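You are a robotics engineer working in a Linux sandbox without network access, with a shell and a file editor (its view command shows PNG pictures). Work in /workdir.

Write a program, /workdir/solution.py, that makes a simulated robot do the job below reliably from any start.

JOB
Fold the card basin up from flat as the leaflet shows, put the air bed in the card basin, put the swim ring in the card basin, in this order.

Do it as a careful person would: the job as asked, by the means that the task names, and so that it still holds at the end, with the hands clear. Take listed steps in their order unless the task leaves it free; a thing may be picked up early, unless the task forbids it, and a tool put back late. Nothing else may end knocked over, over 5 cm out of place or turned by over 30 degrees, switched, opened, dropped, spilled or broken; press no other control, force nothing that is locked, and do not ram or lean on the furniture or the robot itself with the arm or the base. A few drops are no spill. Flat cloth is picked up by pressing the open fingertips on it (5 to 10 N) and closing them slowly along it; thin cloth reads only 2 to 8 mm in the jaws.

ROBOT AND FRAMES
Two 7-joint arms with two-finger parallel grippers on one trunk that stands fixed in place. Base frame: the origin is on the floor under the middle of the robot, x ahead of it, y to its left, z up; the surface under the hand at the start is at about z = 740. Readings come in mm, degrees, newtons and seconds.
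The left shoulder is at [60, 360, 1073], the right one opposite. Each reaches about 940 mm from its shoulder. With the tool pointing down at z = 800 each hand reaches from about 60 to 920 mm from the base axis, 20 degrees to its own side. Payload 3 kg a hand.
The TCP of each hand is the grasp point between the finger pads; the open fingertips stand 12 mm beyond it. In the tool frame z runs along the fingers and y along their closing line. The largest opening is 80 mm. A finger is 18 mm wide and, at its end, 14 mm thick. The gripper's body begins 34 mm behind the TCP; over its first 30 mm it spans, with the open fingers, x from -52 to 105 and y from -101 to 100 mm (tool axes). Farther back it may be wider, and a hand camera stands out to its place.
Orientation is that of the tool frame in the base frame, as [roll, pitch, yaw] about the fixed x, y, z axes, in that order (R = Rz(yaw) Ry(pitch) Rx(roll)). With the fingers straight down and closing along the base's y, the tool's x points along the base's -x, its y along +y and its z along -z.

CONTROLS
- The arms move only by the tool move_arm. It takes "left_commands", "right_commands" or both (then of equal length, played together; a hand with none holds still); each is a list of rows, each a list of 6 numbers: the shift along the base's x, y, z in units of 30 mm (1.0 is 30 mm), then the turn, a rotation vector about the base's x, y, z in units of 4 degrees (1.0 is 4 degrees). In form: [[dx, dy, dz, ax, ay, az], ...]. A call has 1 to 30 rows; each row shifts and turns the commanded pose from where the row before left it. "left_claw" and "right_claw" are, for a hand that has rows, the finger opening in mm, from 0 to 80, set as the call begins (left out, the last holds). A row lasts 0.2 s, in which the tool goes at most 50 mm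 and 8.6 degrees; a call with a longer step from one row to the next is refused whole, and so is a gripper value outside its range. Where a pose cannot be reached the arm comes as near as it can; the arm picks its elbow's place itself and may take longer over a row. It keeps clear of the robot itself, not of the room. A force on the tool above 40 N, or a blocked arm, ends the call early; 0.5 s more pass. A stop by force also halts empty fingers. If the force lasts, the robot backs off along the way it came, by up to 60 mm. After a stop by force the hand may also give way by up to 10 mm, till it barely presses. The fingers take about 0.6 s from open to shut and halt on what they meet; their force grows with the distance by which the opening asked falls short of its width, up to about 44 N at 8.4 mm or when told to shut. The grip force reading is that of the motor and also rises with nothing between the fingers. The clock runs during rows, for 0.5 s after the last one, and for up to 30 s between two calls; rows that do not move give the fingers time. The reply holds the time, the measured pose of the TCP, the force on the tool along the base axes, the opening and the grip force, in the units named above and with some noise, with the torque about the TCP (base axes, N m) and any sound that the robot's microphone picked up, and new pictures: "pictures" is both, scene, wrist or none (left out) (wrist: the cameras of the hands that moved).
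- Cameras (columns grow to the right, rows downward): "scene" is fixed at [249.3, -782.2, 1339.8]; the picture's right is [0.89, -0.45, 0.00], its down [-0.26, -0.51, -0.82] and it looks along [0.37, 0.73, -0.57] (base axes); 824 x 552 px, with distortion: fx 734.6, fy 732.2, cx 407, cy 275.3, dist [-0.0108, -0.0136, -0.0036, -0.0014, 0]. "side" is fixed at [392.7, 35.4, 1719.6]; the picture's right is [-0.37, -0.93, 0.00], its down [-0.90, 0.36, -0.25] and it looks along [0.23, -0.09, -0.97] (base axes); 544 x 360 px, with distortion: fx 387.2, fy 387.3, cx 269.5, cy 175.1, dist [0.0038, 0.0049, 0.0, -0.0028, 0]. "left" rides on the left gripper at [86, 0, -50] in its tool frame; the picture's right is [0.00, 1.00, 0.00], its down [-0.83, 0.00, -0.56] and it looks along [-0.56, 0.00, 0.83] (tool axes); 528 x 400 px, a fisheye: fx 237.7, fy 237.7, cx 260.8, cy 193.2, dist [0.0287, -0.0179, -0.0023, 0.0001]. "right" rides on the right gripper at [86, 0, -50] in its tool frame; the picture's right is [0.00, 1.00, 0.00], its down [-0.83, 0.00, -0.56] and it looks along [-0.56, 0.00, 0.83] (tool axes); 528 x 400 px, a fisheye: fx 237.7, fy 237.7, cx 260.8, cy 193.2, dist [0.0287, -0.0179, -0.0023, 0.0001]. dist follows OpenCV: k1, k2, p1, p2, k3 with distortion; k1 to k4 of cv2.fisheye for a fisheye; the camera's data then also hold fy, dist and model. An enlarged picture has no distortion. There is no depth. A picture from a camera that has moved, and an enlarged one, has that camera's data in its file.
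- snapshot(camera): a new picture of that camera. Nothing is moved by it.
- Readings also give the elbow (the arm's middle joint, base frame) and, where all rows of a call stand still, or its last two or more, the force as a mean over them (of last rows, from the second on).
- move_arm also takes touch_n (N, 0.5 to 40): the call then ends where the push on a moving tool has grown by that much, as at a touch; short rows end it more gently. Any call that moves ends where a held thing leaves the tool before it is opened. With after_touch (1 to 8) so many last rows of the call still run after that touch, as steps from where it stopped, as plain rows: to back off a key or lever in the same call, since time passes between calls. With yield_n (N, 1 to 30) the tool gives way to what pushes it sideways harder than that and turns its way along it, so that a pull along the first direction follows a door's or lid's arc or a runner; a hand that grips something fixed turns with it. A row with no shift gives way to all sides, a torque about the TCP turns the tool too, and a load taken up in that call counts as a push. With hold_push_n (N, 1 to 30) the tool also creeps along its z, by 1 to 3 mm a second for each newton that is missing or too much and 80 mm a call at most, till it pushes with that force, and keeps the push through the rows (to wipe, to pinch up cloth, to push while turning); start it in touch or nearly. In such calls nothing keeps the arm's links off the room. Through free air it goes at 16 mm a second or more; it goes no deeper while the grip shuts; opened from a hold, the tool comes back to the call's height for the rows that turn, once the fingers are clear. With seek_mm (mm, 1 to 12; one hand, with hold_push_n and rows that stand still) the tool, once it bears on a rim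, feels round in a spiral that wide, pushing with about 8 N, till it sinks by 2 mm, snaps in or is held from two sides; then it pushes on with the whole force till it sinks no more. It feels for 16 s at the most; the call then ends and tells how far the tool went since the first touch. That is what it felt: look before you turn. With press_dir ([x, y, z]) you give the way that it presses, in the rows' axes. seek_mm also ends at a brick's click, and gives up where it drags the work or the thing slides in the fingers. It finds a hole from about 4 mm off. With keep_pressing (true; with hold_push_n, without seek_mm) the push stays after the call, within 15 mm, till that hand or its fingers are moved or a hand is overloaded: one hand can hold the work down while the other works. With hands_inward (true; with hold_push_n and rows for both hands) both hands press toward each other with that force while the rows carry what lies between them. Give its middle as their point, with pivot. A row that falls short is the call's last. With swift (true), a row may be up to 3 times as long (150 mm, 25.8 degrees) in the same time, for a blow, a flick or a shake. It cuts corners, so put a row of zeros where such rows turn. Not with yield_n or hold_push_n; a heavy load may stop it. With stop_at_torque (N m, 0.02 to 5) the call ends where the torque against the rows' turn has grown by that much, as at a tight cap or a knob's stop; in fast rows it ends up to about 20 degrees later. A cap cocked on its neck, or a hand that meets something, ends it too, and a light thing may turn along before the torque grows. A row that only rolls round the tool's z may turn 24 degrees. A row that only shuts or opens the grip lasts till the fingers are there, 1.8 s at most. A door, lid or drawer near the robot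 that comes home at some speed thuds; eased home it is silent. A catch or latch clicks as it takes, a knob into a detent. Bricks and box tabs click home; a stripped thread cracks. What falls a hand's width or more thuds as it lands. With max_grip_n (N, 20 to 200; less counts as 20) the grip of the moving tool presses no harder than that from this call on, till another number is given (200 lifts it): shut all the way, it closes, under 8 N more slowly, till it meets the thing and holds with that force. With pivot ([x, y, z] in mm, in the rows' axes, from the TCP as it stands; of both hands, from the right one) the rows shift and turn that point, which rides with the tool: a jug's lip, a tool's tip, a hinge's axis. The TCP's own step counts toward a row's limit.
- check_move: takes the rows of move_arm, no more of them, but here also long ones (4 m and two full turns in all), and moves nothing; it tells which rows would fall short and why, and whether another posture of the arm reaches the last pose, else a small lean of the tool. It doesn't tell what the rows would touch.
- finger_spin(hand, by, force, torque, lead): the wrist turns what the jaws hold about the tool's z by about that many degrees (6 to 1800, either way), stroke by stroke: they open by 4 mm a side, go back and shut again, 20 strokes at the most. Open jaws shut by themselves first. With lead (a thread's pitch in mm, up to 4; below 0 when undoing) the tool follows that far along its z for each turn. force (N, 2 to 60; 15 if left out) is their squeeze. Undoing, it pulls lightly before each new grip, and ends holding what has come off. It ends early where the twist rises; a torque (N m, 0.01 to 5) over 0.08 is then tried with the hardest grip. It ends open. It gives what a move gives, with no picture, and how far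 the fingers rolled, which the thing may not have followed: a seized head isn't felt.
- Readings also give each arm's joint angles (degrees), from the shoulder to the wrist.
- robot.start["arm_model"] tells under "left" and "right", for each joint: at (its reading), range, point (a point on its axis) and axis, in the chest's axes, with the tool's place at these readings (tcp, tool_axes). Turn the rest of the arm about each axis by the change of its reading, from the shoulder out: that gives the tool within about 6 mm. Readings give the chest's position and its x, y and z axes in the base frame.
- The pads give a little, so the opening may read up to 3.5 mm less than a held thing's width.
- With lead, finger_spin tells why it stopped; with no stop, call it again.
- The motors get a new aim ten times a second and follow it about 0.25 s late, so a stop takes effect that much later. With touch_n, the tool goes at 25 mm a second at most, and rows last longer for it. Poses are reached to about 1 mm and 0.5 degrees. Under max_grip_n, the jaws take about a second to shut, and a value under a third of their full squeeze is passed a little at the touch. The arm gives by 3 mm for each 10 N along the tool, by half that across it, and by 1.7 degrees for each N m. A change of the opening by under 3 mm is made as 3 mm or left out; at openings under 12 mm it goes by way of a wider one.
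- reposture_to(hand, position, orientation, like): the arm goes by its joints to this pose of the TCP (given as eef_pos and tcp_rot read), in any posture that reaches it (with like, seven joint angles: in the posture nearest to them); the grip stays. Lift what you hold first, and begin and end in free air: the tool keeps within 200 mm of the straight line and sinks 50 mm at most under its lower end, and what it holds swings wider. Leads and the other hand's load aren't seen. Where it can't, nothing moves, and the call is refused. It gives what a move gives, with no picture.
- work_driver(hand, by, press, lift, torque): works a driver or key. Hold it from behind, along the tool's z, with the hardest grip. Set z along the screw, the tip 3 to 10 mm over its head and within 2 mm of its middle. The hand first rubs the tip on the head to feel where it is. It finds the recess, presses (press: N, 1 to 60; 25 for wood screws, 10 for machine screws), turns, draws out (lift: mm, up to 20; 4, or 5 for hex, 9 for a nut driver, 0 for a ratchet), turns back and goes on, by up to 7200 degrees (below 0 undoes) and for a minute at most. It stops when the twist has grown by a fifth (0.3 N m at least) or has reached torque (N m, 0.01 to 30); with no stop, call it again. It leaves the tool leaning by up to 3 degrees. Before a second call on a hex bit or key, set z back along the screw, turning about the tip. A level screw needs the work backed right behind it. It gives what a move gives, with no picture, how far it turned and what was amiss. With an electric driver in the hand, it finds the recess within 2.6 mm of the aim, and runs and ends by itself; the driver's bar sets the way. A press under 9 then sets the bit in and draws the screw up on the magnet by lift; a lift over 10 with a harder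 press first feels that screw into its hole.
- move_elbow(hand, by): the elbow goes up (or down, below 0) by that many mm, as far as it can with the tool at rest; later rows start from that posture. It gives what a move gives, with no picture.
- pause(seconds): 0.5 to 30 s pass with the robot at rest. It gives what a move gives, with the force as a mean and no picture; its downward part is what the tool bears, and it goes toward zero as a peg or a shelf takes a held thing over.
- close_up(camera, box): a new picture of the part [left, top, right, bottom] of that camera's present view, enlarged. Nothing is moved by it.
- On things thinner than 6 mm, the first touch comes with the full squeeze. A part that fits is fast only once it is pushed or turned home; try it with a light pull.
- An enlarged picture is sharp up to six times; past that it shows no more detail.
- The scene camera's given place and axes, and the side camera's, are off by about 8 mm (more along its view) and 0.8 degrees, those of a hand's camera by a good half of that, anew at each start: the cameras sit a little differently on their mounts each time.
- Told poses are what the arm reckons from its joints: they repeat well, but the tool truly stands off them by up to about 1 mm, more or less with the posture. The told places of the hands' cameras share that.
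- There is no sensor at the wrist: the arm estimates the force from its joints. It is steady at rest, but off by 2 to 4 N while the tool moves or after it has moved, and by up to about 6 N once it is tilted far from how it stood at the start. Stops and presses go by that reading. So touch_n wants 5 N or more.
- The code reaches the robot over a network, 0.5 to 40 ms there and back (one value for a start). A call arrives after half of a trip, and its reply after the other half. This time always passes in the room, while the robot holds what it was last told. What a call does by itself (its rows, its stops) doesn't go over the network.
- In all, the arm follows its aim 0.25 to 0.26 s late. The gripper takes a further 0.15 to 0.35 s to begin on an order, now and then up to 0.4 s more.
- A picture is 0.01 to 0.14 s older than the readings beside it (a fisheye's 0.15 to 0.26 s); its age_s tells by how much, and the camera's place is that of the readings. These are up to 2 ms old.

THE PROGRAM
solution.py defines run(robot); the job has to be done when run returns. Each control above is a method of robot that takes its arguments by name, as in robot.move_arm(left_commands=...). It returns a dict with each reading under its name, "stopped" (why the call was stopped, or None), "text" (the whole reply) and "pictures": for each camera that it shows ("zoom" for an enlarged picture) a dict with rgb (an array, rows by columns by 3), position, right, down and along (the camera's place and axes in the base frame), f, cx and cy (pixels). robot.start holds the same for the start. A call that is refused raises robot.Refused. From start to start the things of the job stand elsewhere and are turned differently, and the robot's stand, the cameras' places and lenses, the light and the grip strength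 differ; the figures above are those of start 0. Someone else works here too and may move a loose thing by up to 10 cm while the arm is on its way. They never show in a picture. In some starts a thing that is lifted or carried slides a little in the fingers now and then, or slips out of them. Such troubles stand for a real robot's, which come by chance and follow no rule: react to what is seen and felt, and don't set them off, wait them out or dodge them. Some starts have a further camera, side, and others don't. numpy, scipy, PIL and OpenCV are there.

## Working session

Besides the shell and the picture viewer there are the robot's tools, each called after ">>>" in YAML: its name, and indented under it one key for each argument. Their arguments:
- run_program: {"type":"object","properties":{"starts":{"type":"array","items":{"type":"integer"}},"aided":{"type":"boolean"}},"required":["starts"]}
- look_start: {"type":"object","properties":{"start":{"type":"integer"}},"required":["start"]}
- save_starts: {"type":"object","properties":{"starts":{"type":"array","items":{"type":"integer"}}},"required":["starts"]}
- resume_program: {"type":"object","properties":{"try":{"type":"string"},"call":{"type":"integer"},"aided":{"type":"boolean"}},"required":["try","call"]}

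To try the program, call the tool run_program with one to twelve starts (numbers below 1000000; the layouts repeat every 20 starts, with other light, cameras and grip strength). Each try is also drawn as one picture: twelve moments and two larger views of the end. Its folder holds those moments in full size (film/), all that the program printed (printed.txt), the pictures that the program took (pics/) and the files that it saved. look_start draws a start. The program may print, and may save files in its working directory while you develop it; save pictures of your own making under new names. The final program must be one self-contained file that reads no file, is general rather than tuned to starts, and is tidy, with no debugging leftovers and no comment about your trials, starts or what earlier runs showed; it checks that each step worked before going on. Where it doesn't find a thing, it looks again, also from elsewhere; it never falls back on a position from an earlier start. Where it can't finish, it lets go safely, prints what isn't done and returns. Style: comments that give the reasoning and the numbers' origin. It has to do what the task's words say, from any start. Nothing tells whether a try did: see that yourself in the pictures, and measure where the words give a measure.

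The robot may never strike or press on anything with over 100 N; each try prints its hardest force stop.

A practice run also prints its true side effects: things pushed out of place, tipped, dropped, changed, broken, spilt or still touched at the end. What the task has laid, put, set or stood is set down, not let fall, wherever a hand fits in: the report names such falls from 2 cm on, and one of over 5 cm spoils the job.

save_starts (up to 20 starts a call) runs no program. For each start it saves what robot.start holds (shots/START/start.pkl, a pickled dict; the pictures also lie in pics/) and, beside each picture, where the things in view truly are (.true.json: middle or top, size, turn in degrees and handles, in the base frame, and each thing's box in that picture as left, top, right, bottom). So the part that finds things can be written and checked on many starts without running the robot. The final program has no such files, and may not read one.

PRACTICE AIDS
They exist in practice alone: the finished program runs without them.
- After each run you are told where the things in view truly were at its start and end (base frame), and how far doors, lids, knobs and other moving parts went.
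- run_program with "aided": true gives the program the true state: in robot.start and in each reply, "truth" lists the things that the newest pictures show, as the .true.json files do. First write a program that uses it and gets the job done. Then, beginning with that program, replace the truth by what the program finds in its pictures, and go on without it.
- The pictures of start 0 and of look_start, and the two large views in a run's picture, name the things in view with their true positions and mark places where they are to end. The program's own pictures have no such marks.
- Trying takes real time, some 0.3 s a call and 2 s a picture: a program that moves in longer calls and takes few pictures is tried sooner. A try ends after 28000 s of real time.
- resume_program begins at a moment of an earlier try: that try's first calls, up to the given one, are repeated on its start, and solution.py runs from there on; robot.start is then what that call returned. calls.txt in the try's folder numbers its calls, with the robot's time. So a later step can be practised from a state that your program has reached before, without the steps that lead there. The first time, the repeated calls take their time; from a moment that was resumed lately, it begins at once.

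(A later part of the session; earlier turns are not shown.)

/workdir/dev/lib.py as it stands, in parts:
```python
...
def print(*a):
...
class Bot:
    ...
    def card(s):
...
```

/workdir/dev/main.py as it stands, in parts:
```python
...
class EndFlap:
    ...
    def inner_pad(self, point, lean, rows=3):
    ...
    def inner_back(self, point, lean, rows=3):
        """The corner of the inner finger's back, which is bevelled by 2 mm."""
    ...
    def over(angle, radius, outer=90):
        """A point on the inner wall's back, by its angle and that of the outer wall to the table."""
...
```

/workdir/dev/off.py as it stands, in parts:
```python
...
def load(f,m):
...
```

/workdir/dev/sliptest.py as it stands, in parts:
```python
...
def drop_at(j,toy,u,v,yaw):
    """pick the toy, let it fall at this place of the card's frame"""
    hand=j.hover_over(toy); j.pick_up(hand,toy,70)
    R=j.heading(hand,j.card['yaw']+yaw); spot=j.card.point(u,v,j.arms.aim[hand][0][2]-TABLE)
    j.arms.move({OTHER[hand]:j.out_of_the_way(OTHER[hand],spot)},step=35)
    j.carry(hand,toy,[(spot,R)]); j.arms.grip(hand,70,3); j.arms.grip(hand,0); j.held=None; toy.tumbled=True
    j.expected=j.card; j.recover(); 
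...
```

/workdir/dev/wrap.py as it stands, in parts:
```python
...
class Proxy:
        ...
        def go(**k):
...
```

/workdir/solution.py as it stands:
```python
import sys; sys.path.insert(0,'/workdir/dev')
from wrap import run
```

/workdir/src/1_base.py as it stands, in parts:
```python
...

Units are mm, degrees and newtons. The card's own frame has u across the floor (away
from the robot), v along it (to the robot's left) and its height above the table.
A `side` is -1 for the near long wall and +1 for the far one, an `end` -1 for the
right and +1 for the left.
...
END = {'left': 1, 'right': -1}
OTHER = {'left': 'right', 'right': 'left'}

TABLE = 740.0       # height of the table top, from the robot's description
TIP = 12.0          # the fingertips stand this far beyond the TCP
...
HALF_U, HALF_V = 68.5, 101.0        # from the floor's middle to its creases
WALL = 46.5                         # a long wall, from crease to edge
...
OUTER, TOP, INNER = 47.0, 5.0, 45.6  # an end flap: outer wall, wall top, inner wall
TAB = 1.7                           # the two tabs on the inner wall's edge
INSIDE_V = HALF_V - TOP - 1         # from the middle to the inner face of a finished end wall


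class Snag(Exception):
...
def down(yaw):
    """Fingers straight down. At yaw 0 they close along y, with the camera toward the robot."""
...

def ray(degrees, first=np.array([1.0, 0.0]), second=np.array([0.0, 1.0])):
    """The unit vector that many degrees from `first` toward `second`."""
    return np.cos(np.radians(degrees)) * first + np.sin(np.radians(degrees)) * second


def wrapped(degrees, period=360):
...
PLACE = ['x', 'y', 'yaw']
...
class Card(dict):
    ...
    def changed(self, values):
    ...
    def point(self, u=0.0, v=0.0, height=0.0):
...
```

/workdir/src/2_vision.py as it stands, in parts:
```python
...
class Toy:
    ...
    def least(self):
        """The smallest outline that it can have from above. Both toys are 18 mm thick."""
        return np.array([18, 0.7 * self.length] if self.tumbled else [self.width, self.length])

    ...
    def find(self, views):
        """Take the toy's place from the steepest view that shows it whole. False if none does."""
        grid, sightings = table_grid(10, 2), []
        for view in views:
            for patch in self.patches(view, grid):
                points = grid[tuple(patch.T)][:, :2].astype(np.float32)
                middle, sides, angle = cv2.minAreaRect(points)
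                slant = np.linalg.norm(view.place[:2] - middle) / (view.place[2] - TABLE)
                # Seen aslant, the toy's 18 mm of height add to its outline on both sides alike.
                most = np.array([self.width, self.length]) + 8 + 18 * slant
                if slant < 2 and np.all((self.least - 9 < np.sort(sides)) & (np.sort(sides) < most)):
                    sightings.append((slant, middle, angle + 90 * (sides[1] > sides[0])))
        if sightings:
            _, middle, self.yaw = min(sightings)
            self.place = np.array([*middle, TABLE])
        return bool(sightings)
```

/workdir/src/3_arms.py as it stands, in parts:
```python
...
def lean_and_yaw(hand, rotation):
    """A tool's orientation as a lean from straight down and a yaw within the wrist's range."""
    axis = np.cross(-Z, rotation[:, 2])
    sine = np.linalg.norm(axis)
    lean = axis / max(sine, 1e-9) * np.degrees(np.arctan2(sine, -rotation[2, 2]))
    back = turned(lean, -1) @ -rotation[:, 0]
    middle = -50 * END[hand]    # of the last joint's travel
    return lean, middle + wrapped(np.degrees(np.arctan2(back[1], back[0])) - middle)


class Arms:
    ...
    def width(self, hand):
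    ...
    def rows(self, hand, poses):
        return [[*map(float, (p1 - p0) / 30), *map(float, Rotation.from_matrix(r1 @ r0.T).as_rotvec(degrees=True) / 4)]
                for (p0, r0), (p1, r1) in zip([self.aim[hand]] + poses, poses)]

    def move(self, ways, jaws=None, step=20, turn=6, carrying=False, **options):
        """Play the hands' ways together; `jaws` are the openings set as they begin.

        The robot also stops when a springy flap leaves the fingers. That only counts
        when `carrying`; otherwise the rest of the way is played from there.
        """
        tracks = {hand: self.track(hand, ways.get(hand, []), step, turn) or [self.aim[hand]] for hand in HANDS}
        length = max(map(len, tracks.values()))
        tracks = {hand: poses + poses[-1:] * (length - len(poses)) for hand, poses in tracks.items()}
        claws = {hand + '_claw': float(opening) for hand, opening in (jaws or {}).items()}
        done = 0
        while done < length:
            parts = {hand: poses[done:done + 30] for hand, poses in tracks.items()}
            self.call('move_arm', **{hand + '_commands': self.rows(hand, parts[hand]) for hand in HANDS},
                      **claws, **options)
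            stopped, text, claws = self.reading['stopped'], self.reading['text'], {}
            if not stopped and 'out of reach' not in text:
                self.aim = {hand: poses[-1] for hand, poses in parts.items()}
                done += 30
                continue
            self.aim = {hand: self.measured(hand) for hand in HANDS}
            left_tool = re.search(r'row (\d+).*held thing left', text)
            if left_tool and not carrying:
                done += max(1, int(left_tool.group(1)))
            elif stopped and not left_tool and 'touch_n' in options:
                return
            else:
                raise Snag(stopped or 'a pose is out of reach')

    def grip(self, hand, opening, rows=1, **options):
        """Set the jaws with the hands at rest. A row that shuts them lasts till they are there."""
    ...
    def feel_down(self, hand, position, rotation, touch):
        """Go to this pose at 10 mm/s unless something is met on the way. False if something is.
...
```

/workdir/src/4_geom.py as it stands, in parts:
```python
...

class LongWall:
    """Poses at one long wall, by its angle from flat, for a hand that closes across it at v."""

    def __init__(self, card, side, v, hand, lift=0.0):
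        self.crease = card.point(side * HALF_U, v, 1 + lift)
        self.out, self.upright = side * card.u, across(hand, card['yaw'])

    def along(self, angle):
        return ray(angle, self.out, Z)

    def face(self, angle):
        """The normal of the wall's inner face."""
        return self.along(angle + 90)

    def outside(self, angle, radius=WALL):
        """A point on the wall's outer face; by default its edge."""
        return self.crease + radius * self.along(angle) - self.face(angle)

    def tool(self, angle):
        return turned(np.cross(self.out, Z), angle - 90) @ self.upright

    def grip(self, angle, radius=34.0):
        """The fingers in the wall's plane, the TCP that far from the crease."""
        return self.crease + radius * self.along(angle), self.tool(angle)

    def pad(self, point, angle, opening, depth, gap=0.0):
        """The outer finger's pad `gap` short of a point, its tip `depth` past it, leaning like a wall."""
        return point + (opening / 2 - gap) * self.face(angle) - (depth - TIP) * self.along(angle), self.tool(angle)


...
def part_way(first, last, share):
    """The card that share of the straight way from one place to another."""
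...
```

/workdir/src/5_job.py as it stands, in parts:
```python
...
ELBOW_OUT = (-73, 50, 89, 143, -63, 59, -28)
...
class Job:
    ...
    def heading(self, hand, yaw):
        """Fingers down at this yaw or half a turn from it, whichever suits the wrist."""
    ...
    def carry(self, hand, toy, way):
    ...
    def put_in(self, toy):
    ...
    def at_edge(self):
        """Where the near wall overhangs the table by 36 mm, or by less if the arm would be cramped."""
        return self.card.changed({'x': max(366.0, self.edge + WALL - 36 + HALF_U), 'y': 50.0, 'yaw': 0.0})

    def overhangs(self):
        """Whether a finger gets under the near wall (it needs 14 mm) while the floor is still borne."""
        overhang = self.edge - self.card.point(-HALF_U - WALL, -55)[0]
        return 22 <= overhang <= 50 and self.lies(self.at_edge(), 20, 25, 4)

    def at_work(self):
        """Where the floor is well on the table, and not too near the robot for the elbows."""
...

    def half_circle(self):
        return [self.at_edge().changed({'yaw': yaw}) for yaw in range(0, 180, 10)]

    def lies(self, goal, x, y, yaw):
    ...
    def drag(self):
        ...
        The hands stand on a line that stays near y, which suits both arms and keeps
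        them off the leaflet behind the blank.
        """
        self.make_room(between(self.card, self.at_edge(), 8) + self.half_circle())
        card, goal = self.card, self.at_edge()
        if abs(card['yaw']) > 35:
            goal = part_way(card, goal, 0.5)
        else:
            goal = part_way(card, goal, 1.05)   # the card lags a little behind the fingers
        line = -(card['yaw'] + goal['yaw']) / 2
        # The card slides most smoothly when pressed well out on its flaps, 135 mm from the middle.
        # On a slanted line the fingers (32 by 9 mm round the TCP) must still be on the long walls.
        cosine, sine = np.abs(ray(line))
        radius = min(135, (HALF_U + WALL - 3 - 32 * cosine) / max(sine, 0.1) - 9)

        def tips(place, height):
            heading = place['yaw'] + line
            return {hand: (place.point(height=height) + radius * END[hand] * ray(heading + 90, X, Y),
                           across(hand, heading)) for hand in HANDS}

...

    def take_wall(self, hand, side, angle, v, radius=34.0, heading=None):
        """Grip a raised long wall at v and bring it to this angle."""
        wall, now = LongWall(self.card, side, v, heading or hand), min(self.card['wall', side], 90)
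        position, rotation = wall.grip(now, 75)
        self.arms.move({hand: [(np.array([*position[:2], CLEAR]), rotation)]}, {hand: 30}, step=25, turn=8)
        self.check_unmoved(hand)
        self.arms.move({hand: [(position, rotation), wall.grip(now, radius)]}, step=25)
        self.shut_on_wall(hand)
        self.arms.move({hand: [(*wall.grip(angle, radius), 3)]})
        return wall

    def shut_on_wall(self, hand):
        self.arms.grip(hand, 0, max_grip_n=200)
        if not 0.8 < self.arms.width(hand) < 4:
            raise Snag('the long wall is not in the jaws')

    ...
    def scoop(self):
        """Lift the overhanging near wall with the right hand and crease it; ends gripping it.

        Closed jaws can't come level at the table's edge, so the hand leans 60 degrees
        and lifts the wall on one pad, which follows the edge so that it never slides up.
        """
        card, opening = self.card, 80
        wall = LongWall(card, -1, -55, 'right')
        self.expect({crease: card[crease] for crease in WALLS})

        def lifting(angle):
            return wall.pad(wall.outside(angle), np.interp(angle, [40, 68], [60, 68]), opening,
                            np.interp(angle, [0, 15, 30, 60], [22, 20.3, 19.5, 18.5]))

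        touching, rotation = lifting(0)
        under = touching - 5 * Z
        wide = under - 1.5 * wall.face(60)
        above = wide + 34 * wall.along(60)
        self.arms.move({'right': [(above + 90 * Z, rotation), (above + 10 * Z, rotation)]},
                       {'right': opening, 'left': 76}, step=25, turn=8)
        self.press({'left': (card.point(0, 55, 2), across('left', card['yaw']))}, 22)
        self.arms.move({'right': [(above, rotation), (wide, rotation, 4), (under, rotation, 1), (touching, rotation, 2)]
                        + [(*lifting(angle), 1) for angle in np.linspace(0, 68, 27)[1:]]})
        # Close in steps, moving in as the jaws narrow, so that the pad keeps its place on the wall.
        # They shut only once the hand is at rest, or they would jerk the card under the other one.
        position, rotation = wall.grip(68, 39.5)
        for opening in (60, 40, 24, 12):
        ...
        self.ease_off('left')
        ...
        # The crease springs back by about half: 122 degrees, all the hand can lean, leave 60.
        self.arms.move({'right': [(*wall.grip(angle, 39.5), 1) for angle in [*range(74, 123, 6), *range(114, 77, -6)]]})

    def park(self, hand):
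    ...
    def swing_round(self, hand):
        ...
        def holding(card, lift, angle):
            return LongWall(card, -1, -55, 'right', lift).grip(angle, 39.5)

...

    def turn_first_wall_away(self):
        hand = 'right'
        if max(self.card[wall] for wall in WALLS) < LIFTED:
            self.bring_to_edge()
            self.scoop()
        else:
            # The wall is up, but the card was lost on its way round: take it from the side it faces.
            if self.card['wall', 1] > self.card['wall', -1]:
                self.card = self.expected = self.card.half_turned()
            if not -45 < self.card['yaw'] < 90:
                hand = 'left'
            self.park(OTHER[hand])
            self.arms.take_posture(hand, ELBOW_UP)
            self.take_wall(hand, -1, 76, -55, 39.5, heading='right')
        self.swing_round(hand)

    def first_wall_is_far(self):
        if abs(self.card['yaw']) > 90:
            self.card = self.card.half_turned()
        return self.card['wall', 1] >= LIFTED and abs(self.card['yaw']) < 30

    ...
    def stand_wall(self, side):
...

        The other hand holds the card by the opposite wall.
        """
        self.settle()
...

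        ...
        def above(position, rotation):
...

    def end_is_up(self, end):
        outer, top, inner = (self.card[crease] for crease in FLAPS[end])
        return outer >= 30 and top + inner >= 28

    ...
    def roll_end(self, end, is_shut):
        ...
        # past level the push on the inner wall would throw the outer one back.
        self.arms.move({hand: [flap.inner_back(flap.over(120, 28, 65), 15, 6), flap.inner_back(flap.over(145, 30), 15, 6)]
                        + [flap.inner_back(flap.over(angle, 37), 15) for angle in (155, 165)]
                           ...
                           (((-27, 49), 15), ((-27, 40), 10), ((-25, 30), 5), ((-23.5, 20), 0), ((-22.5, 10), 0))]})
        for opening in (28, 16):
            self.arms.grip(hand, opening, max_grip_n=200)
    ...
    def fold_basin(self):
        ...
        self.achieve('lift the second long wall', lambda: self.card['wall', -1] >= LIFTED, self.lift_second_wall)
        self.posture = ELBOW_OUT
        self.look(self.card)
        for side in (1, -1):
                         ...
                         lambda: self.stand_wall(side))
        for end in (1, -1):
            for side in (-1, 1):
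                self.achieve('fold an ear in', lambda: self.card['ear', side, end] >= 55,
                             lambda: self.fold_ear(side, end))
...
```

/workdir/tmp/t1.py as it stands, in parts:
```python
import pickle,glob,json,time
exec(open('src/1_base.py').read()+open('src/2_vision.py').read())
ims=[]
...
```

```bash
cd /workdir && grep -n -B8 -A9 '^!! set' runs/086_start45/log.txt | cut -c1-175 | sed 's/ E 0 0 0 0 R 0 0 0 L 0 0 0//' | grep -v stand_by; cp -r src keep/src_086; sed -n 1,330p src/5_job.py
```

```text
22-== #32 look est (647.8,-113.9,32.5) W 0 0   bed(563,-360)e(-1,0) ring(512,347)e(1,1)
23-        true (648.0,-113.0,33.0) W 0 0
24-#33 [46] hover_over:832 r:(563,-360,870) F(-1,0,-1) w80.0 s21(135,-37,38,6) 
25-#36 [49] pick_up:888 r:(563,-358,812) F(-1,0,0) w65.9 s23(133,-46,33,13) 
26-#37 [54] feel_down:518 r:(563,-359,770) F(-2,1,0) w65.9 s24(131,-53,30,17) >> stopped in row 23 (right hand): the force on the tool changed by as much as was asked; the com
27-#38 [55] feel_down:518 r:(563,-359,770) F(-2,1,0) w65.9 s24(131,-53,30,17) >> stopped in row 2 (right hand): the force on the tool changed by as much as was asked; the comm
28:!! set the air bed aside: a finger was stopped on its way down to the air bed
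29-#39 [57] let_go:810 r:(564,-360,815) F(-1,2,0) w65.9 s23(133,-45,33,12) 
34-== #49 look est (647.8,-113.9,32.5) W 0 0   bed(533,-312)e(-1,0) ring(512,347)e(1,1)
35-        true (648.0,-113.0,33.0) W 0 0
36-#50 [67] hover_over:832 r:(533,-312,870) F(0,1,-1) w80.0 s17(141,-31,34,25) 
37-#53 [70] pick_up:888 r:(534,-312,812) F(-1,1,-1) w65.9 s19(139,-43,29,35) 
# ---------------------------------------------------------------- the job

# Joint angles (alike for both arms) from the arm's model, with the elbow swung out by
# 35, 50 and 70 degrees. They keep the wrist off its stops when the tool leans.
ELBOW_HIGH = (-73, 35, 88, 144, -51, 47, -36)
ELBOW_OUT = (-73, 50, 89, 143, -63, 59, -28)
ELBOW_WIDE = (-73, 69, 92, 141, -76, 75, 67)
ELBOW_UP = (0, 0, 0, 130, 0, 55, 0)

CLEAR = TABLE + 130     # a TCP this high passes over a flap that stands straight up
LIFTED, UPRIGHT = 40, 76    # least angles of a wall that can be gripped, and that is folded


class Unfinished(Exception):
    """A step has failed for good."""


class Job:
    def __init__(self, robot):
        self.robot, self.arms = robot, Arms(robot)
        self.mounts = {hand: np.zeros(6) for hand in HANDS}
        self.card = self.expected = self.edge = None
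        self.posture, self.held, self.alarmed = ELBOW_HIGH, None, False
        self.creased, self.locked = [], set()   # creases that may stand at any angle; ends that are shut
        self.bed, self.ring = Toy('air bed', 40, 82), Toy('swim ring', 54, 54)

    # ------------------------------------------------------------ looking

    def views(self, hands=HANDS):
        """New pictures, after a rest that outlasts a picture's age."""
        self.arms.call('pause', seconds=0.5)
        return [View(hand, self.robot.snapshot(camera=hand)['pictures'][hand], self.mounts) for hand in hands]

    def stand_by(self, height=160):
        """Both hands open above the card's ends, where each camera looks in at it."""
        x, y = np.clip(self.card['x'] - 20, 450, 600), self.card['y']
        self.arms.move({hand: [self.arms.raised(hand, CLEAR)] for hand in HANDS}, step=30)
        self.arms.move({hand: [(np.array([x, y + 200 * END[hand], TABLE + height]), across(hand))]
                        for hand in HANDS}, dict.fromkeys(HANDS, 80), step=35, turn=8)
        for hand in HANDS:
            self.arms.take_posture(hand, self.posture)

    def views_from_front(self, x, y, height):
        """Both cameras looking away from the robot, from either side of y."""
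        self.arms.move({hand: [self.arms.raised(hand, CLEAR),
                               (np.array([x, y + 140 * END[hand], TABLE + height]), down(0))]
                        for hand in HANDS}, dict.fromkeys(HANDS, 80), step=35, turn=8)
        return self.views()

    def survey(self):
        """Find the blank, the table's edge and the toys, and how the cameras truly sit.

        The blank's known outline, seen from two headings of each hand, fixes both its
        own place and each camera's shift and turn on its mount.
        """
        first = [View(hand, self.robot.start['pictures'][hand], self.mounts) for hand in HANDS]
        self.card = find_blank(first)
        for height in (190, 250, 310):
            x, y = (self.card['x'] - 70, self.card['y']) if self.card else (480, 0)
            views = self.views_from_front(np.clip(x, 450, 560), y, height)
            self.card = find_blank(views)
            if self.card:
                self.stand_by()
                views += self.views()
                self.card = fine_fit(views, self.card, PLACE, self.mounts)
                self.edge = find_edge(views)
                if self.edge and all(fits([view], self.card) for view in views):
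                    for toy in (self.bed, self.ring):
                        toy.find(views) or toy.find(first)
                    return
        raise Unfinished("the blank or the table's edge was not found")

    def look(self, *guesses):
        """Measure the card anew, starting from these guesses at its shape, the likeliest first."""
        def best(cards):
            # A later guess has to win by 60 pixels, more than noise in the colours makes.
            return max(enumerate(cards), key=lambda item: sum(view.agreement(item[1]) for view in views)
                       - 60 * bool(item[0]))[1]

        def fitted(card):
            return fine_fit(views, rough_fit(views, card, free), free)

        for height in (160, 240, 320):
            # At first only the creases that were worked on are free, which keeps the fit firm.
            free = PLACE + [key for key in (self.creased if height == 160 else CREASES) if not self.is_locked(key)]
            self.stand_by(height)
            views = self.views()
            card = fitted(best([rough_fit(views, rough_fit(views, guess, PLACE), free) for guess in guesses]))
            if not fits(views, card):
                # It has been moved or has slipped: try every heading.
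                card = fitted(best([rough_fit(views, guess.changed({'yaw': guess['yaw'] + turn}), PLACE)
                                    for guess in guesses for turn in range(0, 360, 30)]))
            if self.creased and abs(wrapped(card['yaw'], 180)) > 30:
                # A wall that faces the cameras has the same outline at two angles.
                views += self.views_from_front(np.clip(card['x'] - 70, 450, 560), card['y'], height + 30)
                card = fitted(card)
            if fits(views, card):
                self.card = card.changed({'yaw': wrapped(card['yaw'])})
                for toy in (self.bed, self.ring):
                    toy.find(views)
                return
        raise Unfinished('the card is not seen in any shape that it should have')

    def is_locked(self, crease):
        if crease in WALLS:
            return len(self.locked) == 2
        return crease[2 if crease in EARS else 1] in self.locked

    def expect(self, angles):
        """Note the angles that a step should leave these creases at."""
        self.expected = self.expected.changed(angles)
        self.creased += [crease for crease in angles if crease not in self.creased]

    def check_unmoved(self, hand, limit=0.03):
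        """A last look before a hand goes on, since others work at this table too.

        From above the card, 3 per cent astray is a shift of about 10 mm. Right after an
        alarm the card has just been measured anew, and only a gross misfit counts.
        """
        self.alarmed = self.views([hand])[0].astray(self.card) > limit + 0.04 * self.alarmed
        if self.alarmed:
            raise Snag('the card is not where it was seen')

    # ------------------------------------------------------------ doing a step and checking it

    def achieve(self, what, done, act, tries=5):
        """Act and look until the pictures show that it is done."""
        for _ in range(tries):
            if done():
                return
            self.expected = self.card
            try:
                act()
                self.look(self.expected, self.card)
            except Snag as snag:
                print(f'{what}: {snag}')
                self.recover()
        if not done():
            raise Unfinished(f'could not {what}')

    def recover(self):
        """Free the hands, and see how far the step has got."""
        for _ in range(3):
            try:
                self.let_go_of_all()
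                self.look(self.card, self.expected)
                return
            except Snag as snag:
                print(f'free the hands: {snag}')
            # Rows can't undo a wrist that has flipped over; a move by the joints can.
            for hand in HANDS:
                if self.arms.aim[hand][0][2] > CLEAR - 10:
                    self.arms.take_posture(hand, self.posture, waiting_pose(hand))
        raise Unfinished('the hands do not come free')

    def let_go(self, *hands):
        """Open just enough to leave a wall, and draw out along the fingers."""
        self.arms.move({hand: [(*self.arms.aim[hand], 3), self.arms.drawn_back(hand, 45)] for hand in hands},
                       {hand: max(30, self.arms.width(hand)) for hand in hands})

    def let_go_of_all(self):
        for hand in HANDS:
            try:
                if self.held == hand:
                    self.set_down(hand, self.arms.aim[hand][0][:2], self.arms.aim[hand][1], TABLE, 80)
                elif self.arms.aim[hand][0][2] < CLEAR:
                    self.let_go(hand)
            except Snag:
                continue

    # ------------------------------------------------------------ toys

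    def hover_over(self, toy):
        """Bring a hand over the toy, and follow it until it is seen right under the fingers."""
        for _ in range(6):
            if toy.place is None:
                self.search_for(toy)
            hand = 'left' if toy.place[1] > self.card['y'] else 'right'
            place, rotation = toy.place, self.grasp_heading(hand, toy)
            self.arms.move({hand: [self.arms.raised(hand, CLEAR), (place + (CLEAR - TABLE) * Z, rotation)],
                            OTHER[hand]: self.out_of_the_way(OTHER[hand], place)},
                           {hand: 80}, step=35, turn=8)
            if not toy.find(self.views([hand])):
                toy.place = None
            elif np.linalg.norm(toy.place - place) < 12:
                return hand
        raise Snag(f'the {toy.name} does not stay in sight')

    def out_of_the_way(self, hand, place):
        """A way for the idle hand that leaves 330 mm for the other one: two hands' reach and more."""
        position, rotation = self.arms.raised(hand, CLEAR)
        position[1] = END[hand] * max(END[hand] * position[1], END[hand] * place[1] + 330)
        return [(position, rotation)]

    def search_for(self, toy):
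        for x, y in ((480, 0), (480, -250), (480, 250), (420, -120), (420, 120)):
            if toy.find(self.views_from_front(x, y, 250)):
                return
        raise Unfinished(f'the {toy.name} was not found')

    def heading(self, hand, yaw):
        """Fingers down at this yaw or half a turn from it, whichever suits the wrist."""
        middle = -50 * END[hand]
        return down(middle + wrapped(yaw - middle, 180))

    def along_wall(self, hand, toy):
        """Fingers down and closing along the wall that is nearest to the toy."""
        u, v = self.card.local(toy.place)
        return self.heading(hand, self.card['yaw'] + 90 * (abs(v) - HALF_V > abs(u) - HALF_U))

    def grasp_heading(self, hand, toy):
        """The bed is taken across its width, the ring along a wall if it lies near one."""
        if toy is self.bed:
            return self.heading(hand, toy.yaw)
        return self.along_wall(hand, toy) if gap_to(self.card, toy.place, HALF_U, HALF_V) < 80 else down(0)

    def is_hemmed_in(self, hand, toy):
        """Whether a finger, 12 mm from its middle to a corner, would come within 4 mm of the basin."""
        finger = (toy.opening + FINGER) / 2 * self.grasp_heading(hand, toy)[:, 1]
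        return min(gap_to(self.card, toy.place + side * finger, HALF_U, HALF_V) for side in (-1, 1)) < 16

    def draw_clear(self, hand, toy):
        """Press lightly on the toy and slide it to 75 mm beyond the basin's end."""
        rotation, (u, v) = self.along_wall(hand, toy), self.card.local(toy.place)
        self.arms.move({hand: [(toy.place + (60 + TIP) * Z, rotation)]}, {hand: 14}, turn=8)
        self.arms.feel_down(hand, toy.place + (8 + TIP) * Z, rotation, 6)
        height = self.arms.aim[hand][0][2] - TABLE - 1.5    # the arm gives that much for 5 N
        self.arms.move({hand: [(toy.place + height * Z, rotation, 3),
                               (self.card.point(u, np.sign(v) * (HALF_V + 75), height), rotation)]}, step=4)
        self.ease_off(hand)

    def pick_up(self, hand, toy, lift):
        rotation = self.grasp_heading(hand, toy)
        # Tips 5 mm over the table: below the toy's middle, yet the palm will clear the basin's walls.
        grasp = toy.place + (5 + TIP) * Z
        self.arms.move({hand: [(grasp + 55 * Z, rotation)]}, {hand: toy.opening})
        if not self.arms.feel_down(hand, grasp, rotation, 8):
            raise Snag(f'a finger was stopped on its way down to the {toy.name}')
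        self.arms.grip(hand, 0, max_grip_n=20)      # the gentlest grip there is
        if not 0.3 * toy.width < self.arms.width(hand) < toy.width + 8:
            self.arms.grip(hand, toy.opening, 3)
            raise Snag(f'the {toy.name} is not in the jaws')
        self.held, toy.place = hand, None
        self.carry(hand, toy, [(grasp + lift * Z, rotation)])

    def carry(self, hand, toy, way):
        width = self.arms.width(hand)
        try:
            self.arms.move({hand: way}, carrying=True, step=15, turn=5)
        finally:
            if self.arms.width(hand) < width - 10 or 'held thing left' in self.arms.reading['text']:
                self.held, toy.tumbled = None, True
        if not self.held:
            raise Snag(f'the {toy.name} has slipped out of the fingers')

    def set_down(self, hand, spot, rotation, floor, opening):
        """Lower the toy till it stands; by touch, since it may have slid in the fingers."""
        self.arms.feel_down(hand, np.array([*spot, floor + 4.5 + TIP]), rotation, 6)
        self.held = None
        self.arms.grip(hand, opening, 4)
        self.arms.move({hand: [self.arms.raised(hand, CLEAR)]})

    def make_room(self, cards):
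        """Set aside a toy that lies where the card, in these places, or the fingers round it will be."""
        def in_the_way(point, toy, places, margin):
            # The blank reaches 115 by 200 mm from its middle; a finger at an ear 140 across.
            return any(gap_to(card, point, 140, 200) < toy.length / 2 + margin for card in places)

        for toy in (self.bed, self.ring):
            for _ in range(4):
                if toy.place is None or not in_the_way(toy.place, toy, cards, 5):
                    break
                # The strip along the table's front, straight out on the toy's own side, is free.
                spot = np.array([max(self.edge + 130, 450), self.card['y'], TABLE])
                outward = np.sign(toy.place[1] - self.card['y'])
                while in_the_way(spot, toy, cards + self.half_circle() + [self.at_work()], 30):
                    spot += 10 * outward * Y
                try:
                    hand = self.hover_over(toy)
                    self.pick_up(hand, toy, lift=15)
                    position, rotation = self.arms.aim[hand]
                    # Outward first, so that the toy goes round the card's corner.
                    self.carry(hand, toy, [(np.array([x, spot[1], position[2]]), rotation)
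                                           for x in (position[0], spot[0])])
                    self.set_down(hand, spot[:2], rotation, TABLE, 80)
                except Snag as snag:
                    print(f'set the {toy.name} aside: {snag}')
                    self.let_go_of_all()
                if not toy.find(self.views()):
                    self.search_for(toy)
                self.look(self.card)

    def in_basin(self, toy):
        """Whether the toy was last seen on the floor, by a toy's half width from the walls."""
        return toy.place is not None and gap_to(self.card, toy.place, HALF_U - 18, HALF_V - 22) == 0

    def berth(self, toy):
        """The v for a toy: the bed's leaves room for a finger, the ring gets the wider gap beside it."""
        if toy is self.bed:
            return -35.0
        v = self.card.local(self.bed.place)[1]
        side = 1 if v < 0 else -1
        extent = np.abs(ray(self.bed.yaw - self.card['yaw'])) @ (self.bed.width, self.bed.length) / 2
        return side * min((side * v + extent + INSIDE_V) / 2, INSIDE_V - toy.width / 2 - 5)

    def put_in(self, toy):
        hand = self.hover_over(toy)
        if self.in_basin(toy):
            return
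        if self.is_hemmed_in(hand, toy):
            self.draw_clear(hand, toy)
            return
        berth = self.berth(toy)
        self.pick_up(hand, toy, lift=70)    # clears the 49 mm walls even if the toy droops
        for _ in range(3):
            # The bed lies across the basin and is held along it; the ring is held across it.
            rotation = down(self.card['yaw']) if toy is self.bed else across(hand, self.card['yaw'])
            spot = self.card.point(0, berth, self.arms.aim[hand][0][2] - TABLE)
            self.arms.move({OTHER[hand]: self.out_of_the_way(OTHER[hand], spot)}, step=35)
            self.carry(hand, toy, [(spot, rotation)])
            views = self.views()
            if max(view.astray(self.card) for view in views) <= 0.03:
                break
            self.card = fine_fit(views, rough_fit(views, self.card, PLACE), PLACE)
        self.carry(hand, toy, [(spot - 45 * Z, rotation)])
        self.set_down(hand, spot[:2], rotation, TABLE + 2, toy.width + 14)
        toy.find(self.views([hand]))

    # ------------------------------------------------------------ placing the card
```

```bash
cd /workdir && python3 - <<'E'
import glob,json,numpy as np
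for s in range(20):
    T={}
    for f in glob.glob(f'shots/{s}/pics/*.true.json'):
        d=json.load(open(f)); d=d if isinstance(d,list) else d.get('things',d)
        for t in d:
            if 'centre' in t: T[t['name']]=t
    o=[]
    for n,t in T.items():
        if n.startswith('card basin') and n not in('card basin','card basin leaflet'): continue
        o.append(f"{n[-9:]}({t['centre'][0]:.0f},{t['centre'][1]:.0f})"+(f"{[int(x) for x in t['size']]}" if s==0 else ''))
    print(s,' '.join(sorted(o)))
E
ls shots/16/pics
```

```text
0 air bed(637,-419)[40, 82, 18] ard basin(687,-103)[201, 137, 2] swim ring(621,143)[54, 54, 18]
1 air bed(545,-416) ard basin(516,-136) swim ring(525,131)
2 air bed(629,-306) ard basin(615,-84) swim ring(654,296)
3 air bed(601,-362) ard basin(568,-106) staircase(675,-550) swim ring(513,273)
4 air bed(629,-254) ard basin(603,-6) staircase(775,-500) swim ring(662,351)
5 air bed(564,-360) ard basin(648,-113) staircase(725,-550) swim ring(587,233)
6 air bed(515,-232) ard basin(556,53) swim ring(576,360)
7 air bed(619,-314) ard basin(626,11) swim ring(615,313)
8 air bed(667,-374) ard basin(586,-117) swim ring(665,217)
9 air bed(570,-267) ard basin(642,93) staircase(725,-500) swim ring(638,349)
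10 air bed(577,-402) ard basin(598,-95) swim ring(535,185)
11 air bed(462,-224) ard basin(484,42) n leaflet(730,42) swim ring(461,389)
12 air bed(682,-455) ard basin(646,-175) staircase(775,-650) swim ring(676,191)
13 air bed(694,-391) ard basin(613,-105) swim ring(652,183)
14 air bed(606,-420) ard basin(587,-91) swim ring(623,167)
15 air bed(524,-408) ard basin(541,-100) staircase(675,-600) swim ring(545,237)
16 air bed(497,-294) ard basin(576,-58) staircase(675,-500) swim ring(532,343)
17 air bed(623,-210) ard basin(541,8) swim ring(571,335)
18 air bed(566,-251) ard basin(506,-2) staircase(675,-450) swim ring(532,357)
19 air bed(640,-287) ard basin(572,-54) staircase(725,-500) swim ring(628,300)
000_left.json
000_left.png
000_left.true.json
000_right.json
000_right.png
000_right.true.json
000_scene.json
000_scene.png
000_scene.true.json
000_side.json
000_side.png
000_side.true.json
```

View /workdir/runs/086_start45/film.png

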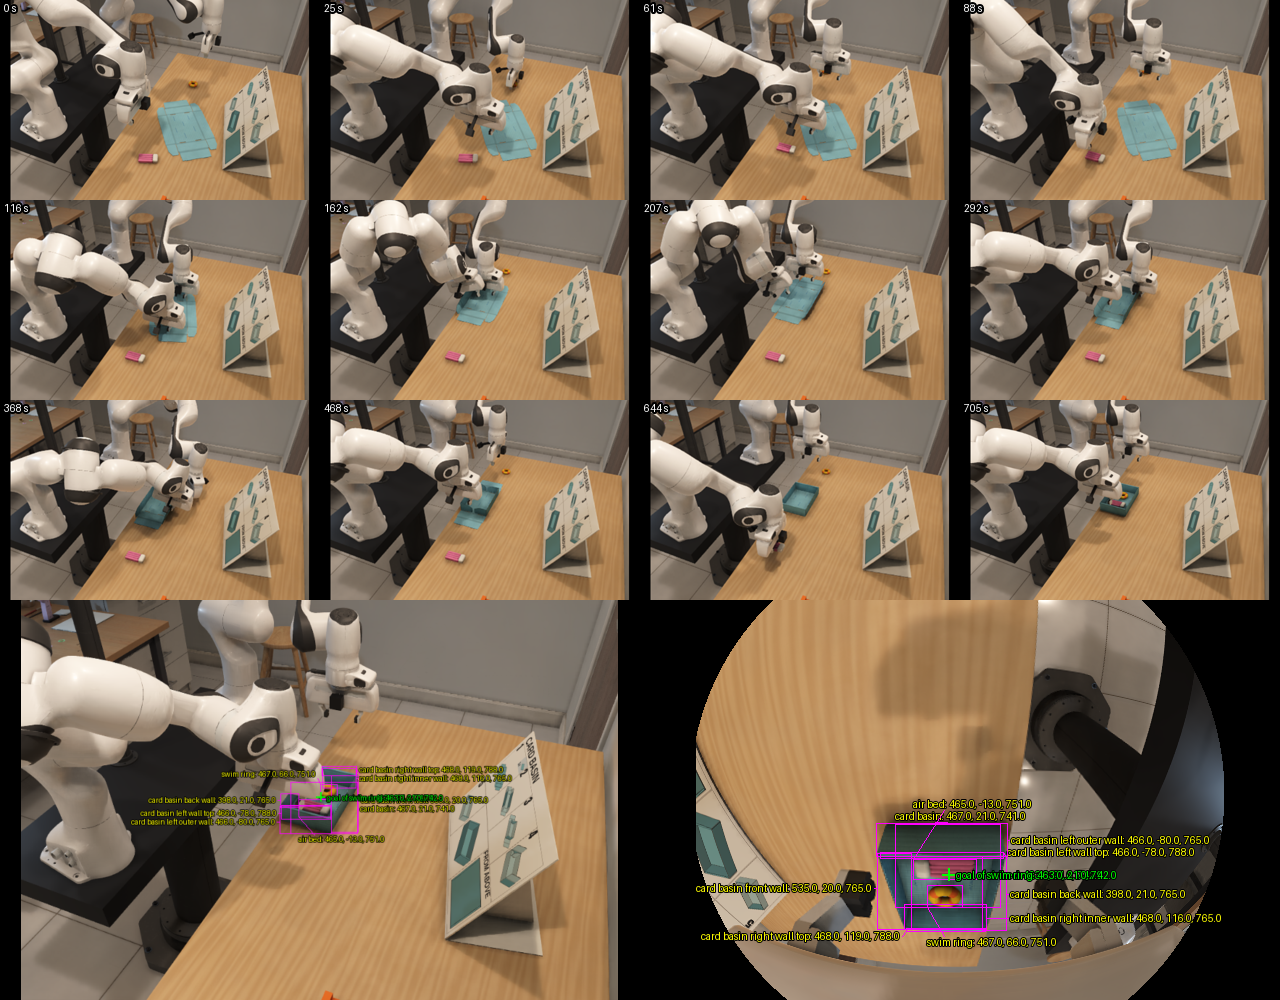

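```bash
cd /workdir && python3 - <<'E'
def edit(p,pairs):
    s=open(p).read()
    for old,new,*n in pairs:
        assert s.count(old)==(n[0] if n else 1),(old,s.count(old))
        s=s.replace(old,new)
    open(p,'w').write(s)

edit('src/1_base.py',[
('''Units are mm, degrees and newtons.''','''A flat panel can't be pinched off the table, so the blank is drawn to the table's edge,
where a finger gets under each long wall in turn. Then one hand holds a wall while the
other folds. After each step a model of the card is fitted to the pictures of both hand
cameras, and the step is repeated until they show that it is done.

Units are mm, degrees and newtons.'''),
('''and its height above the table.
A `side`''','''and its height above the table.
A `side`'''),
('''INSIDE_V = HALF_V - TOP - 1         # from the middle to the inner face of a finished end wall
''','''INSIDE_V = HALF_V - TOP - 1         # from the middle to the inner face of a finished end wall
TOY_HEIGHT = 18.0
'''),
('''def ray(degrees,''','''def down_either_way(hand, yaw):
    """Fingers down at this yaw or half a turn from it, whichever suits the wrist."""
    return down(WRIST_MIDDLE[hand] + wrapped(yaw - WRIST_MIDDLE[hand], 180))


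def ray(degrees,'''),
('''OTHER = {'left': 'right', 'right': 'left'}
''','''OTHER = {'left': 'right', 'right': 'left'}
WRIST_MIDDLE = {'left': -50, 'right': 50}   # the tool's yaw in the middle of the last joint's travel
'''),
])
edit('src/2_vision.py',[
('''        """The smallest outline that it can have from above. Both toys are 18 mm thick."""
        return np.array([18, 0.7''','''        """The smallest outline that it can have from above."""
        return np.array([TOY_HEIGHT, 0.7'''),
("""                # Seen aslant, the toy's 18 mm of height add to its outline on both sides alike.
                most = np.array([self.width, self.length]) + 8 + 18 * slant""",
"""                # Seen aslant, the toy's height adds to its outline on both sides alike.
                most = np.array([self.width, self.length]) + 8 + TOY_HEIGHT * slant"""),
])
edit('src/3_arms.py',[
("""    middle = -50 * END[hand]    # of the last joint's travel
    return lean, middle + wrapped(np.degrees(np.arctan2(back[1], back[0])) - middle)
""","""    yaw = np.degrees(np.arctan2(back[1], back[0]))
    return lean, WRIST_MIDDLE[hand] + wrapped(yaw - WRIST_MIDDLE[hand])
"""),
("""        return [[*map(float, (p1 - p0) / 30), *map(float, Rotation.from_matrix(r1 @ r0.T).as_rotvec(degrees=True) / 4)]
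""","""        \"\"\"The steps between poses, in the controls' units of 30 mm and 4 degrees.\"\"\"
        return [np.r_[(p1 - p0) / 30, Rotation.from_matrix(r1 @ r0.T).as_rotvec(degrees=True) / 4].tolist()
"""),
('''        """Play the hands' ways together; `jaws` are the openings set as they begin.

        The robot''','''        """Play the hands' ways together; `jaws` are the openings set as they begin.

        `step` and `turn` are the most that a row of 0.2 s may go. A call takes 30 rows.
        The robot'''),
])
edit('src/4_geom.py',[
("    def grip(self, angle, radius=34.0):","    def grip(self, angle, radius=DEEP_GRIP):"),
('''class LongWall:''','''# How far from a long wall's crease the TCP holds it: the fingertips are 19 and 24 mm past its edge.
EDGE_GRIP, DEEP_GRIP = 39.5, 34.0
# The v at which the right hand lifts a long wall. The left one presses as far to the other side,
# which leaves 6 mm between the grippers' bodies (52 mm each).
LIFT_V = -55


class LongWall:'''),
])
edit('src/5_job.py',[
("""# 35, 50 and 70 degrees. They keep the wrist off its stops when the tool leans.
""","""# 35, 50, 70 and 0 degrees. They keep the wrist off its stops when the tool leans.
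"""),
('''        """Both hands open above the card's ends, where each camera looks in at it."""
''','''        """Both hands open above the card's ends, where each camera looks in at it.

        Nearer than x = 450 the elbows are at their stops; beyond 600 the leaflet is close.
        """
'''),
('''    def heading(self, hand, yaw):
        """Fingers down at this yaw or half a turn from it, whichever suits the wrist."""
        middle = -50 * END[hand]
        return down(middle + wrapped(yaw - middle, 180))

''',''),
("self.heading(hand,","down_either_way(hand,",2),
("""                    # Outward first, so that the toy goes round the card's corner.
                    self.carry(hand, toy, [(np.array([x, spot[1], position[2]]), rotation)
                                           for x in (position[0], spot[0])])
""","""                    # Round the ears, which end 163 mm from the middle, by half a toy and 10 mm.
                    corner = position + outward * max(0, 215 - abs(position[1] - self.card['y'])) * Y
                    self.carry(hand, toy, [(corner, rotation), (np.array([*spot[:2], position[2]]), rotation)])
"""),
('''        self.arms.feel_down(hand, toy.place + (8 + TIP) * Z, rotation, 6)''','''        self.arms.feel_down(hand, toy.place + (TOY_HEIGHT / 2 + TIP) * Z, rotation, 6)'''),
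('''    def carry(self, hand, toy, way):
''','''    def carry(self, hand, toy, way):
        """Move the held toy, and feel by the jaws' opening that it is still there."""
'''),
('''    def put_in(self, toy):
''','''    def put_in(self, toy):
        """Carry the toy over its berth, see that the basin is still there, and set it down."""
'''),
('''        """Where the near wall overhangs the table by 36 mm, or by less if the arm would be cramped."""
''','''        """Where the near wall overhangs the table by 36 mm, or by less if the arm would be cramped.

        At this y the lifting hand works straight ahead of the robot.
        """
'''),
('''    def half_circle(self):
''','''    def half_circle(self):
        """The places that the card passes when it is swung round."""
'''),
("self.card.point(-HALF_U - WALL, -55)[0]","self.card.point(-HALF_U - WALL, LIFT_V)[0]"),
("""            goal = part_way(card, goal, 1.05)   # the card lags a little behind the fingers
""","""            goal = part_way(card, goal, 1.05)   # the pads give, so the card lags behind the fingers
"""),
("""        # The card slides most smoothly when pressed well out on its flaps, 135 mm from the middle.
""","""        # Pressing well out on the flaps, 135 mm from the middle, gives the fingers leverage on the turn.
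"""),
("def take_wall(self, hand, side, angle, v, radius=34.0, heading=None):","def take_wall(self, hand, side, angle, v, radius=DEEP_GRIP, heading=None):"),
('''        """Grip a raised long wall at v and bring it to this angle."""''','''        """Grip a raised long wall at v and bring it to this angle; turned like the hand `heading`."""'''),
("""        if not 0.8 < self.arms.width(hand) < 4:
""","""        if not 0.8 < self.arms.width(hand) < 4:     # one layer of card is 2 mm
"""),
("""        Closed jaws can't come level at the table's edge, so the hand leans 60 degrees
        and lifts the wall on one pad, which follows the edge so that it never slides up.
""","""        The arm can't bring the jaws level at the table's edge, so the fingers slope down at
        60 degrees and lift the wall on one pad, which follows its edge so that it never slides up.
"""),
("wall = LongWall(card, -1, -55, 'right')","wall = LongWall(card, -1, LIFT_V, 'right')"),
("card.point(0, 55, 2)","card.point(0, -LIFT_V, 2)"),
("wall.grip(68, 39.5)","wall.grip(68, EDGE_GRIP)"),
("""        self.arms.move({'right': [(*wall.grip(angle, 39.5), 1) for angle in [*range(74, 123, 6), *range(114, 77, -6)]]})
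""","""        there_and_back = [*range(74, 123, 6), *range(114, 77, -6)]
        self.arms.move({'right': [(*wall.grip(angle, EDGE_GRIP), 1) for angle in there_and_back]})
"""),
("LongWall(card, -1, -55, 'right', lift).grip(angle, 39.5)","LongWall(card, -1, LIFT_V, 'right', lift).grip(angle, EDGE_GRIP)"),
("self.take_wall(hand, -1, 76, -55, 39.5, heading='right')","self.take_wall(hand, -1, 76, LIFT_V, EDGE_GRIP, heading='right')"),
("""        self.scoop()
        self.slide_to_work(39.5)

    def slide_to_work(self, radius=None):
        \"\"\"Slide the card by its near wall; without the grip's `radius`, take that wall first.\"\"\"
        if radius is None:
            radius = 34.0
            self.take_wall('right', -1, max(78, min(self.card['wall', -1], 88)), -55)
        angle, goal = max(78, min(self.card['wall', -1], 88)), self.at_work()
        self.expected = self.expected.changed({key: goal[key] for key in PLACE})
        self.arms.move({'right': [LongWall(goal, -1, -55, 'right', lift=1).grip(angle, radius)]}, step=8, turn=3)
""","""        self.scoop()
        self.slide_to_work(holding=True)

    def slide_to_work(self, holding=False):
        \"\"\"Slide the card by its near wall, which the right hand takes unless it is `holding` it.\"\"\"
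        angle, goal = np.clip(self.card['wall', -1], 78, 88), self.at_work()
        if not holding:
            self.take_wall('right', -1, angle, LIFT_V)
        self.expected = self.expected.changed({key: goal[key] for key in PLACE})
        pose = LongWall(goal, -1, LIFT_V, 'right', lift=1).grip(angle, EDGE_GRIP if holding else DEEP_GRIP)
        self.arms.move({'right': [pose]}, step=8, turn=3)
"""),
('''    def turn_first_wall_away(self):
''','''    def turn_first_wall_away(self):
        """Lift one long wall and swing it to the far side, which brings the other to the edge."""
'''),
('''    def first_wall_is_far(self):
''','''    def first_wall_is_far(self):
        """Whether the swing is done; from here on the lifted wall is named the far one."""
'''),
('''        The other hand holds the card by the opposite wall.
''','''        The other hand holds the card by the opposite wall, 120 mm along it so that the grippers pass.
'''),
('''    def end_is_up(self, end):
''','''    def end_is_up(self, end):
        """Whether the flap stands high and bent enough for a finger to get behind its inner wall."""
'''),
("""        self.posture = ELBOW_OUT
""","""        self.posture = ELBOW_OUT    # from here on the hands lean toward each other
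"""),
("""        for end in (1, -1):
            for side in (-1, 1):
""","""        # An ear past 55 degrees is carried the rest of the way by the rising end wall.
        for end in (1, -1):
            for side in (-1, 1):
"""),
])
E
sed -i 's/j.heading(hand,/down_either_way(hand,/' dev/sliptest.py
./mk final; awk 'length>120{print FILENAME":"FNR": "length}' solution.py; python3 - <<'E'
import ast,builtins
src=open('/workdir/solution.py').read(); t=ast.parse(src)
defs={n.name for n in ast.walk(t) if isinstance(n,(ast.FunctionDef,ast.ClassDef))}
stores={n.id for n in ast.walk(t) if isinstance(n,ast.Name) and isinstance(n.ctx,ast.Store)}
args={n.arg for n in ast.walk(t) if isinstance(n,ast.arg)}|{n.name for n in ast.walk(t) if isinstance(n,ast.ExceptHandler) and n.name}
imps={(a.asname or a.name) for n in ast.walk(t) if isinstance(n,(ast.Import,ast.ImportFrom)) for a in n.names}
loads={n.id for n in ast.walk(t) if isinstance(n,ast.Name) and isinstance(n.ctx,ast.Load)}
attrs={n.attr for n in ast.walk(t) if isinstance(n,ast.Attribute)}
print('undefined',loads-defs-stores-args-imps-set(dir(builtins)))
print('unused',(defs|stores|imps)-loads-attrs)
selfattrs={n.attr for n in ast.walk(t) if isinstance(n,ast.Attribute) and isinstance(n.value,ast.Name) and n.value.id=='self' and isinstance(n.ctx,ast.Load)}
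sets={n.attr for n in ast.walk(t) if isinstance(n,ast.Attribute) and isinstance(n.ctx,ast.Store)}
print('self?',selfattrs-sets-defs-stores)
E
wc -l solution.py; grep -n -i -E "\b(trial run|start [0-9]|runs?|debug|todo|tested|earlier|truth|open\()" solution.py
```

```text
solution.py:1329: 122
undefined set()
unused {'run', '__init__', '_'}
self? set()
1396 solution.py
365:    """The x of the table's front edge, which runs along y: where the wood ends for good."""
599:    slanted corner. They start 40 degrees round, so that only the finger's edge touches
1384:def run(robot):
```

```bash
cd /workdir && python3 - <<'E'
p='src/5_job.py'; s=open(p).read()
old=s[s.index("        self.arms.move({hand: [flap.inner_back(flap.over(120, 28, 65)"):s.index("        for opening in (28, 16):")]
new='''        rolling = [flap.inner_back(flap.over(120, 28, 65), 15, 6), flap.inner_back(flap.over(145, 30), 15, 6)]
        rolling += [flap.inner_back(flap.over(angle, 37), 15) for angle in (155, 165)]
        # From level on, the pad slides down the inner wall and folds it toward the outer one.
        rolling += [flap.inner_pad(point, lean) for point, lean in
                    (((-27, 49), 15), ((-27, 40), 10), ((-25, 30), 5), ((-23.5, 20), 0), ((-22.5, 10), 0))]
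        self.arms.move({hand: rolling})
'''
print(old); s=s.replace(old,new); open(p,'w').write(s)
E
./mk final; awk 'length>120{print FNR": "length}' solution.py
```

```text
        self.arms.move({hand: [flap.inner_back(flap.over(120, 28, 65), 15, 6), flap.inner_back(flap.over(145, 30), 15, 6)]
                        + [flap.inner_back(flap.over(angle, 37), 15) for angle in (155, 165)]
                        + [flap.inner_pad(point, lean) for point, lean in
                           (((-27, 49), 15), ((-27, 40), 10), ((-25, 30), 5), ((-23.5, 20), 0), ((-22.5, 10), 0))]})
```

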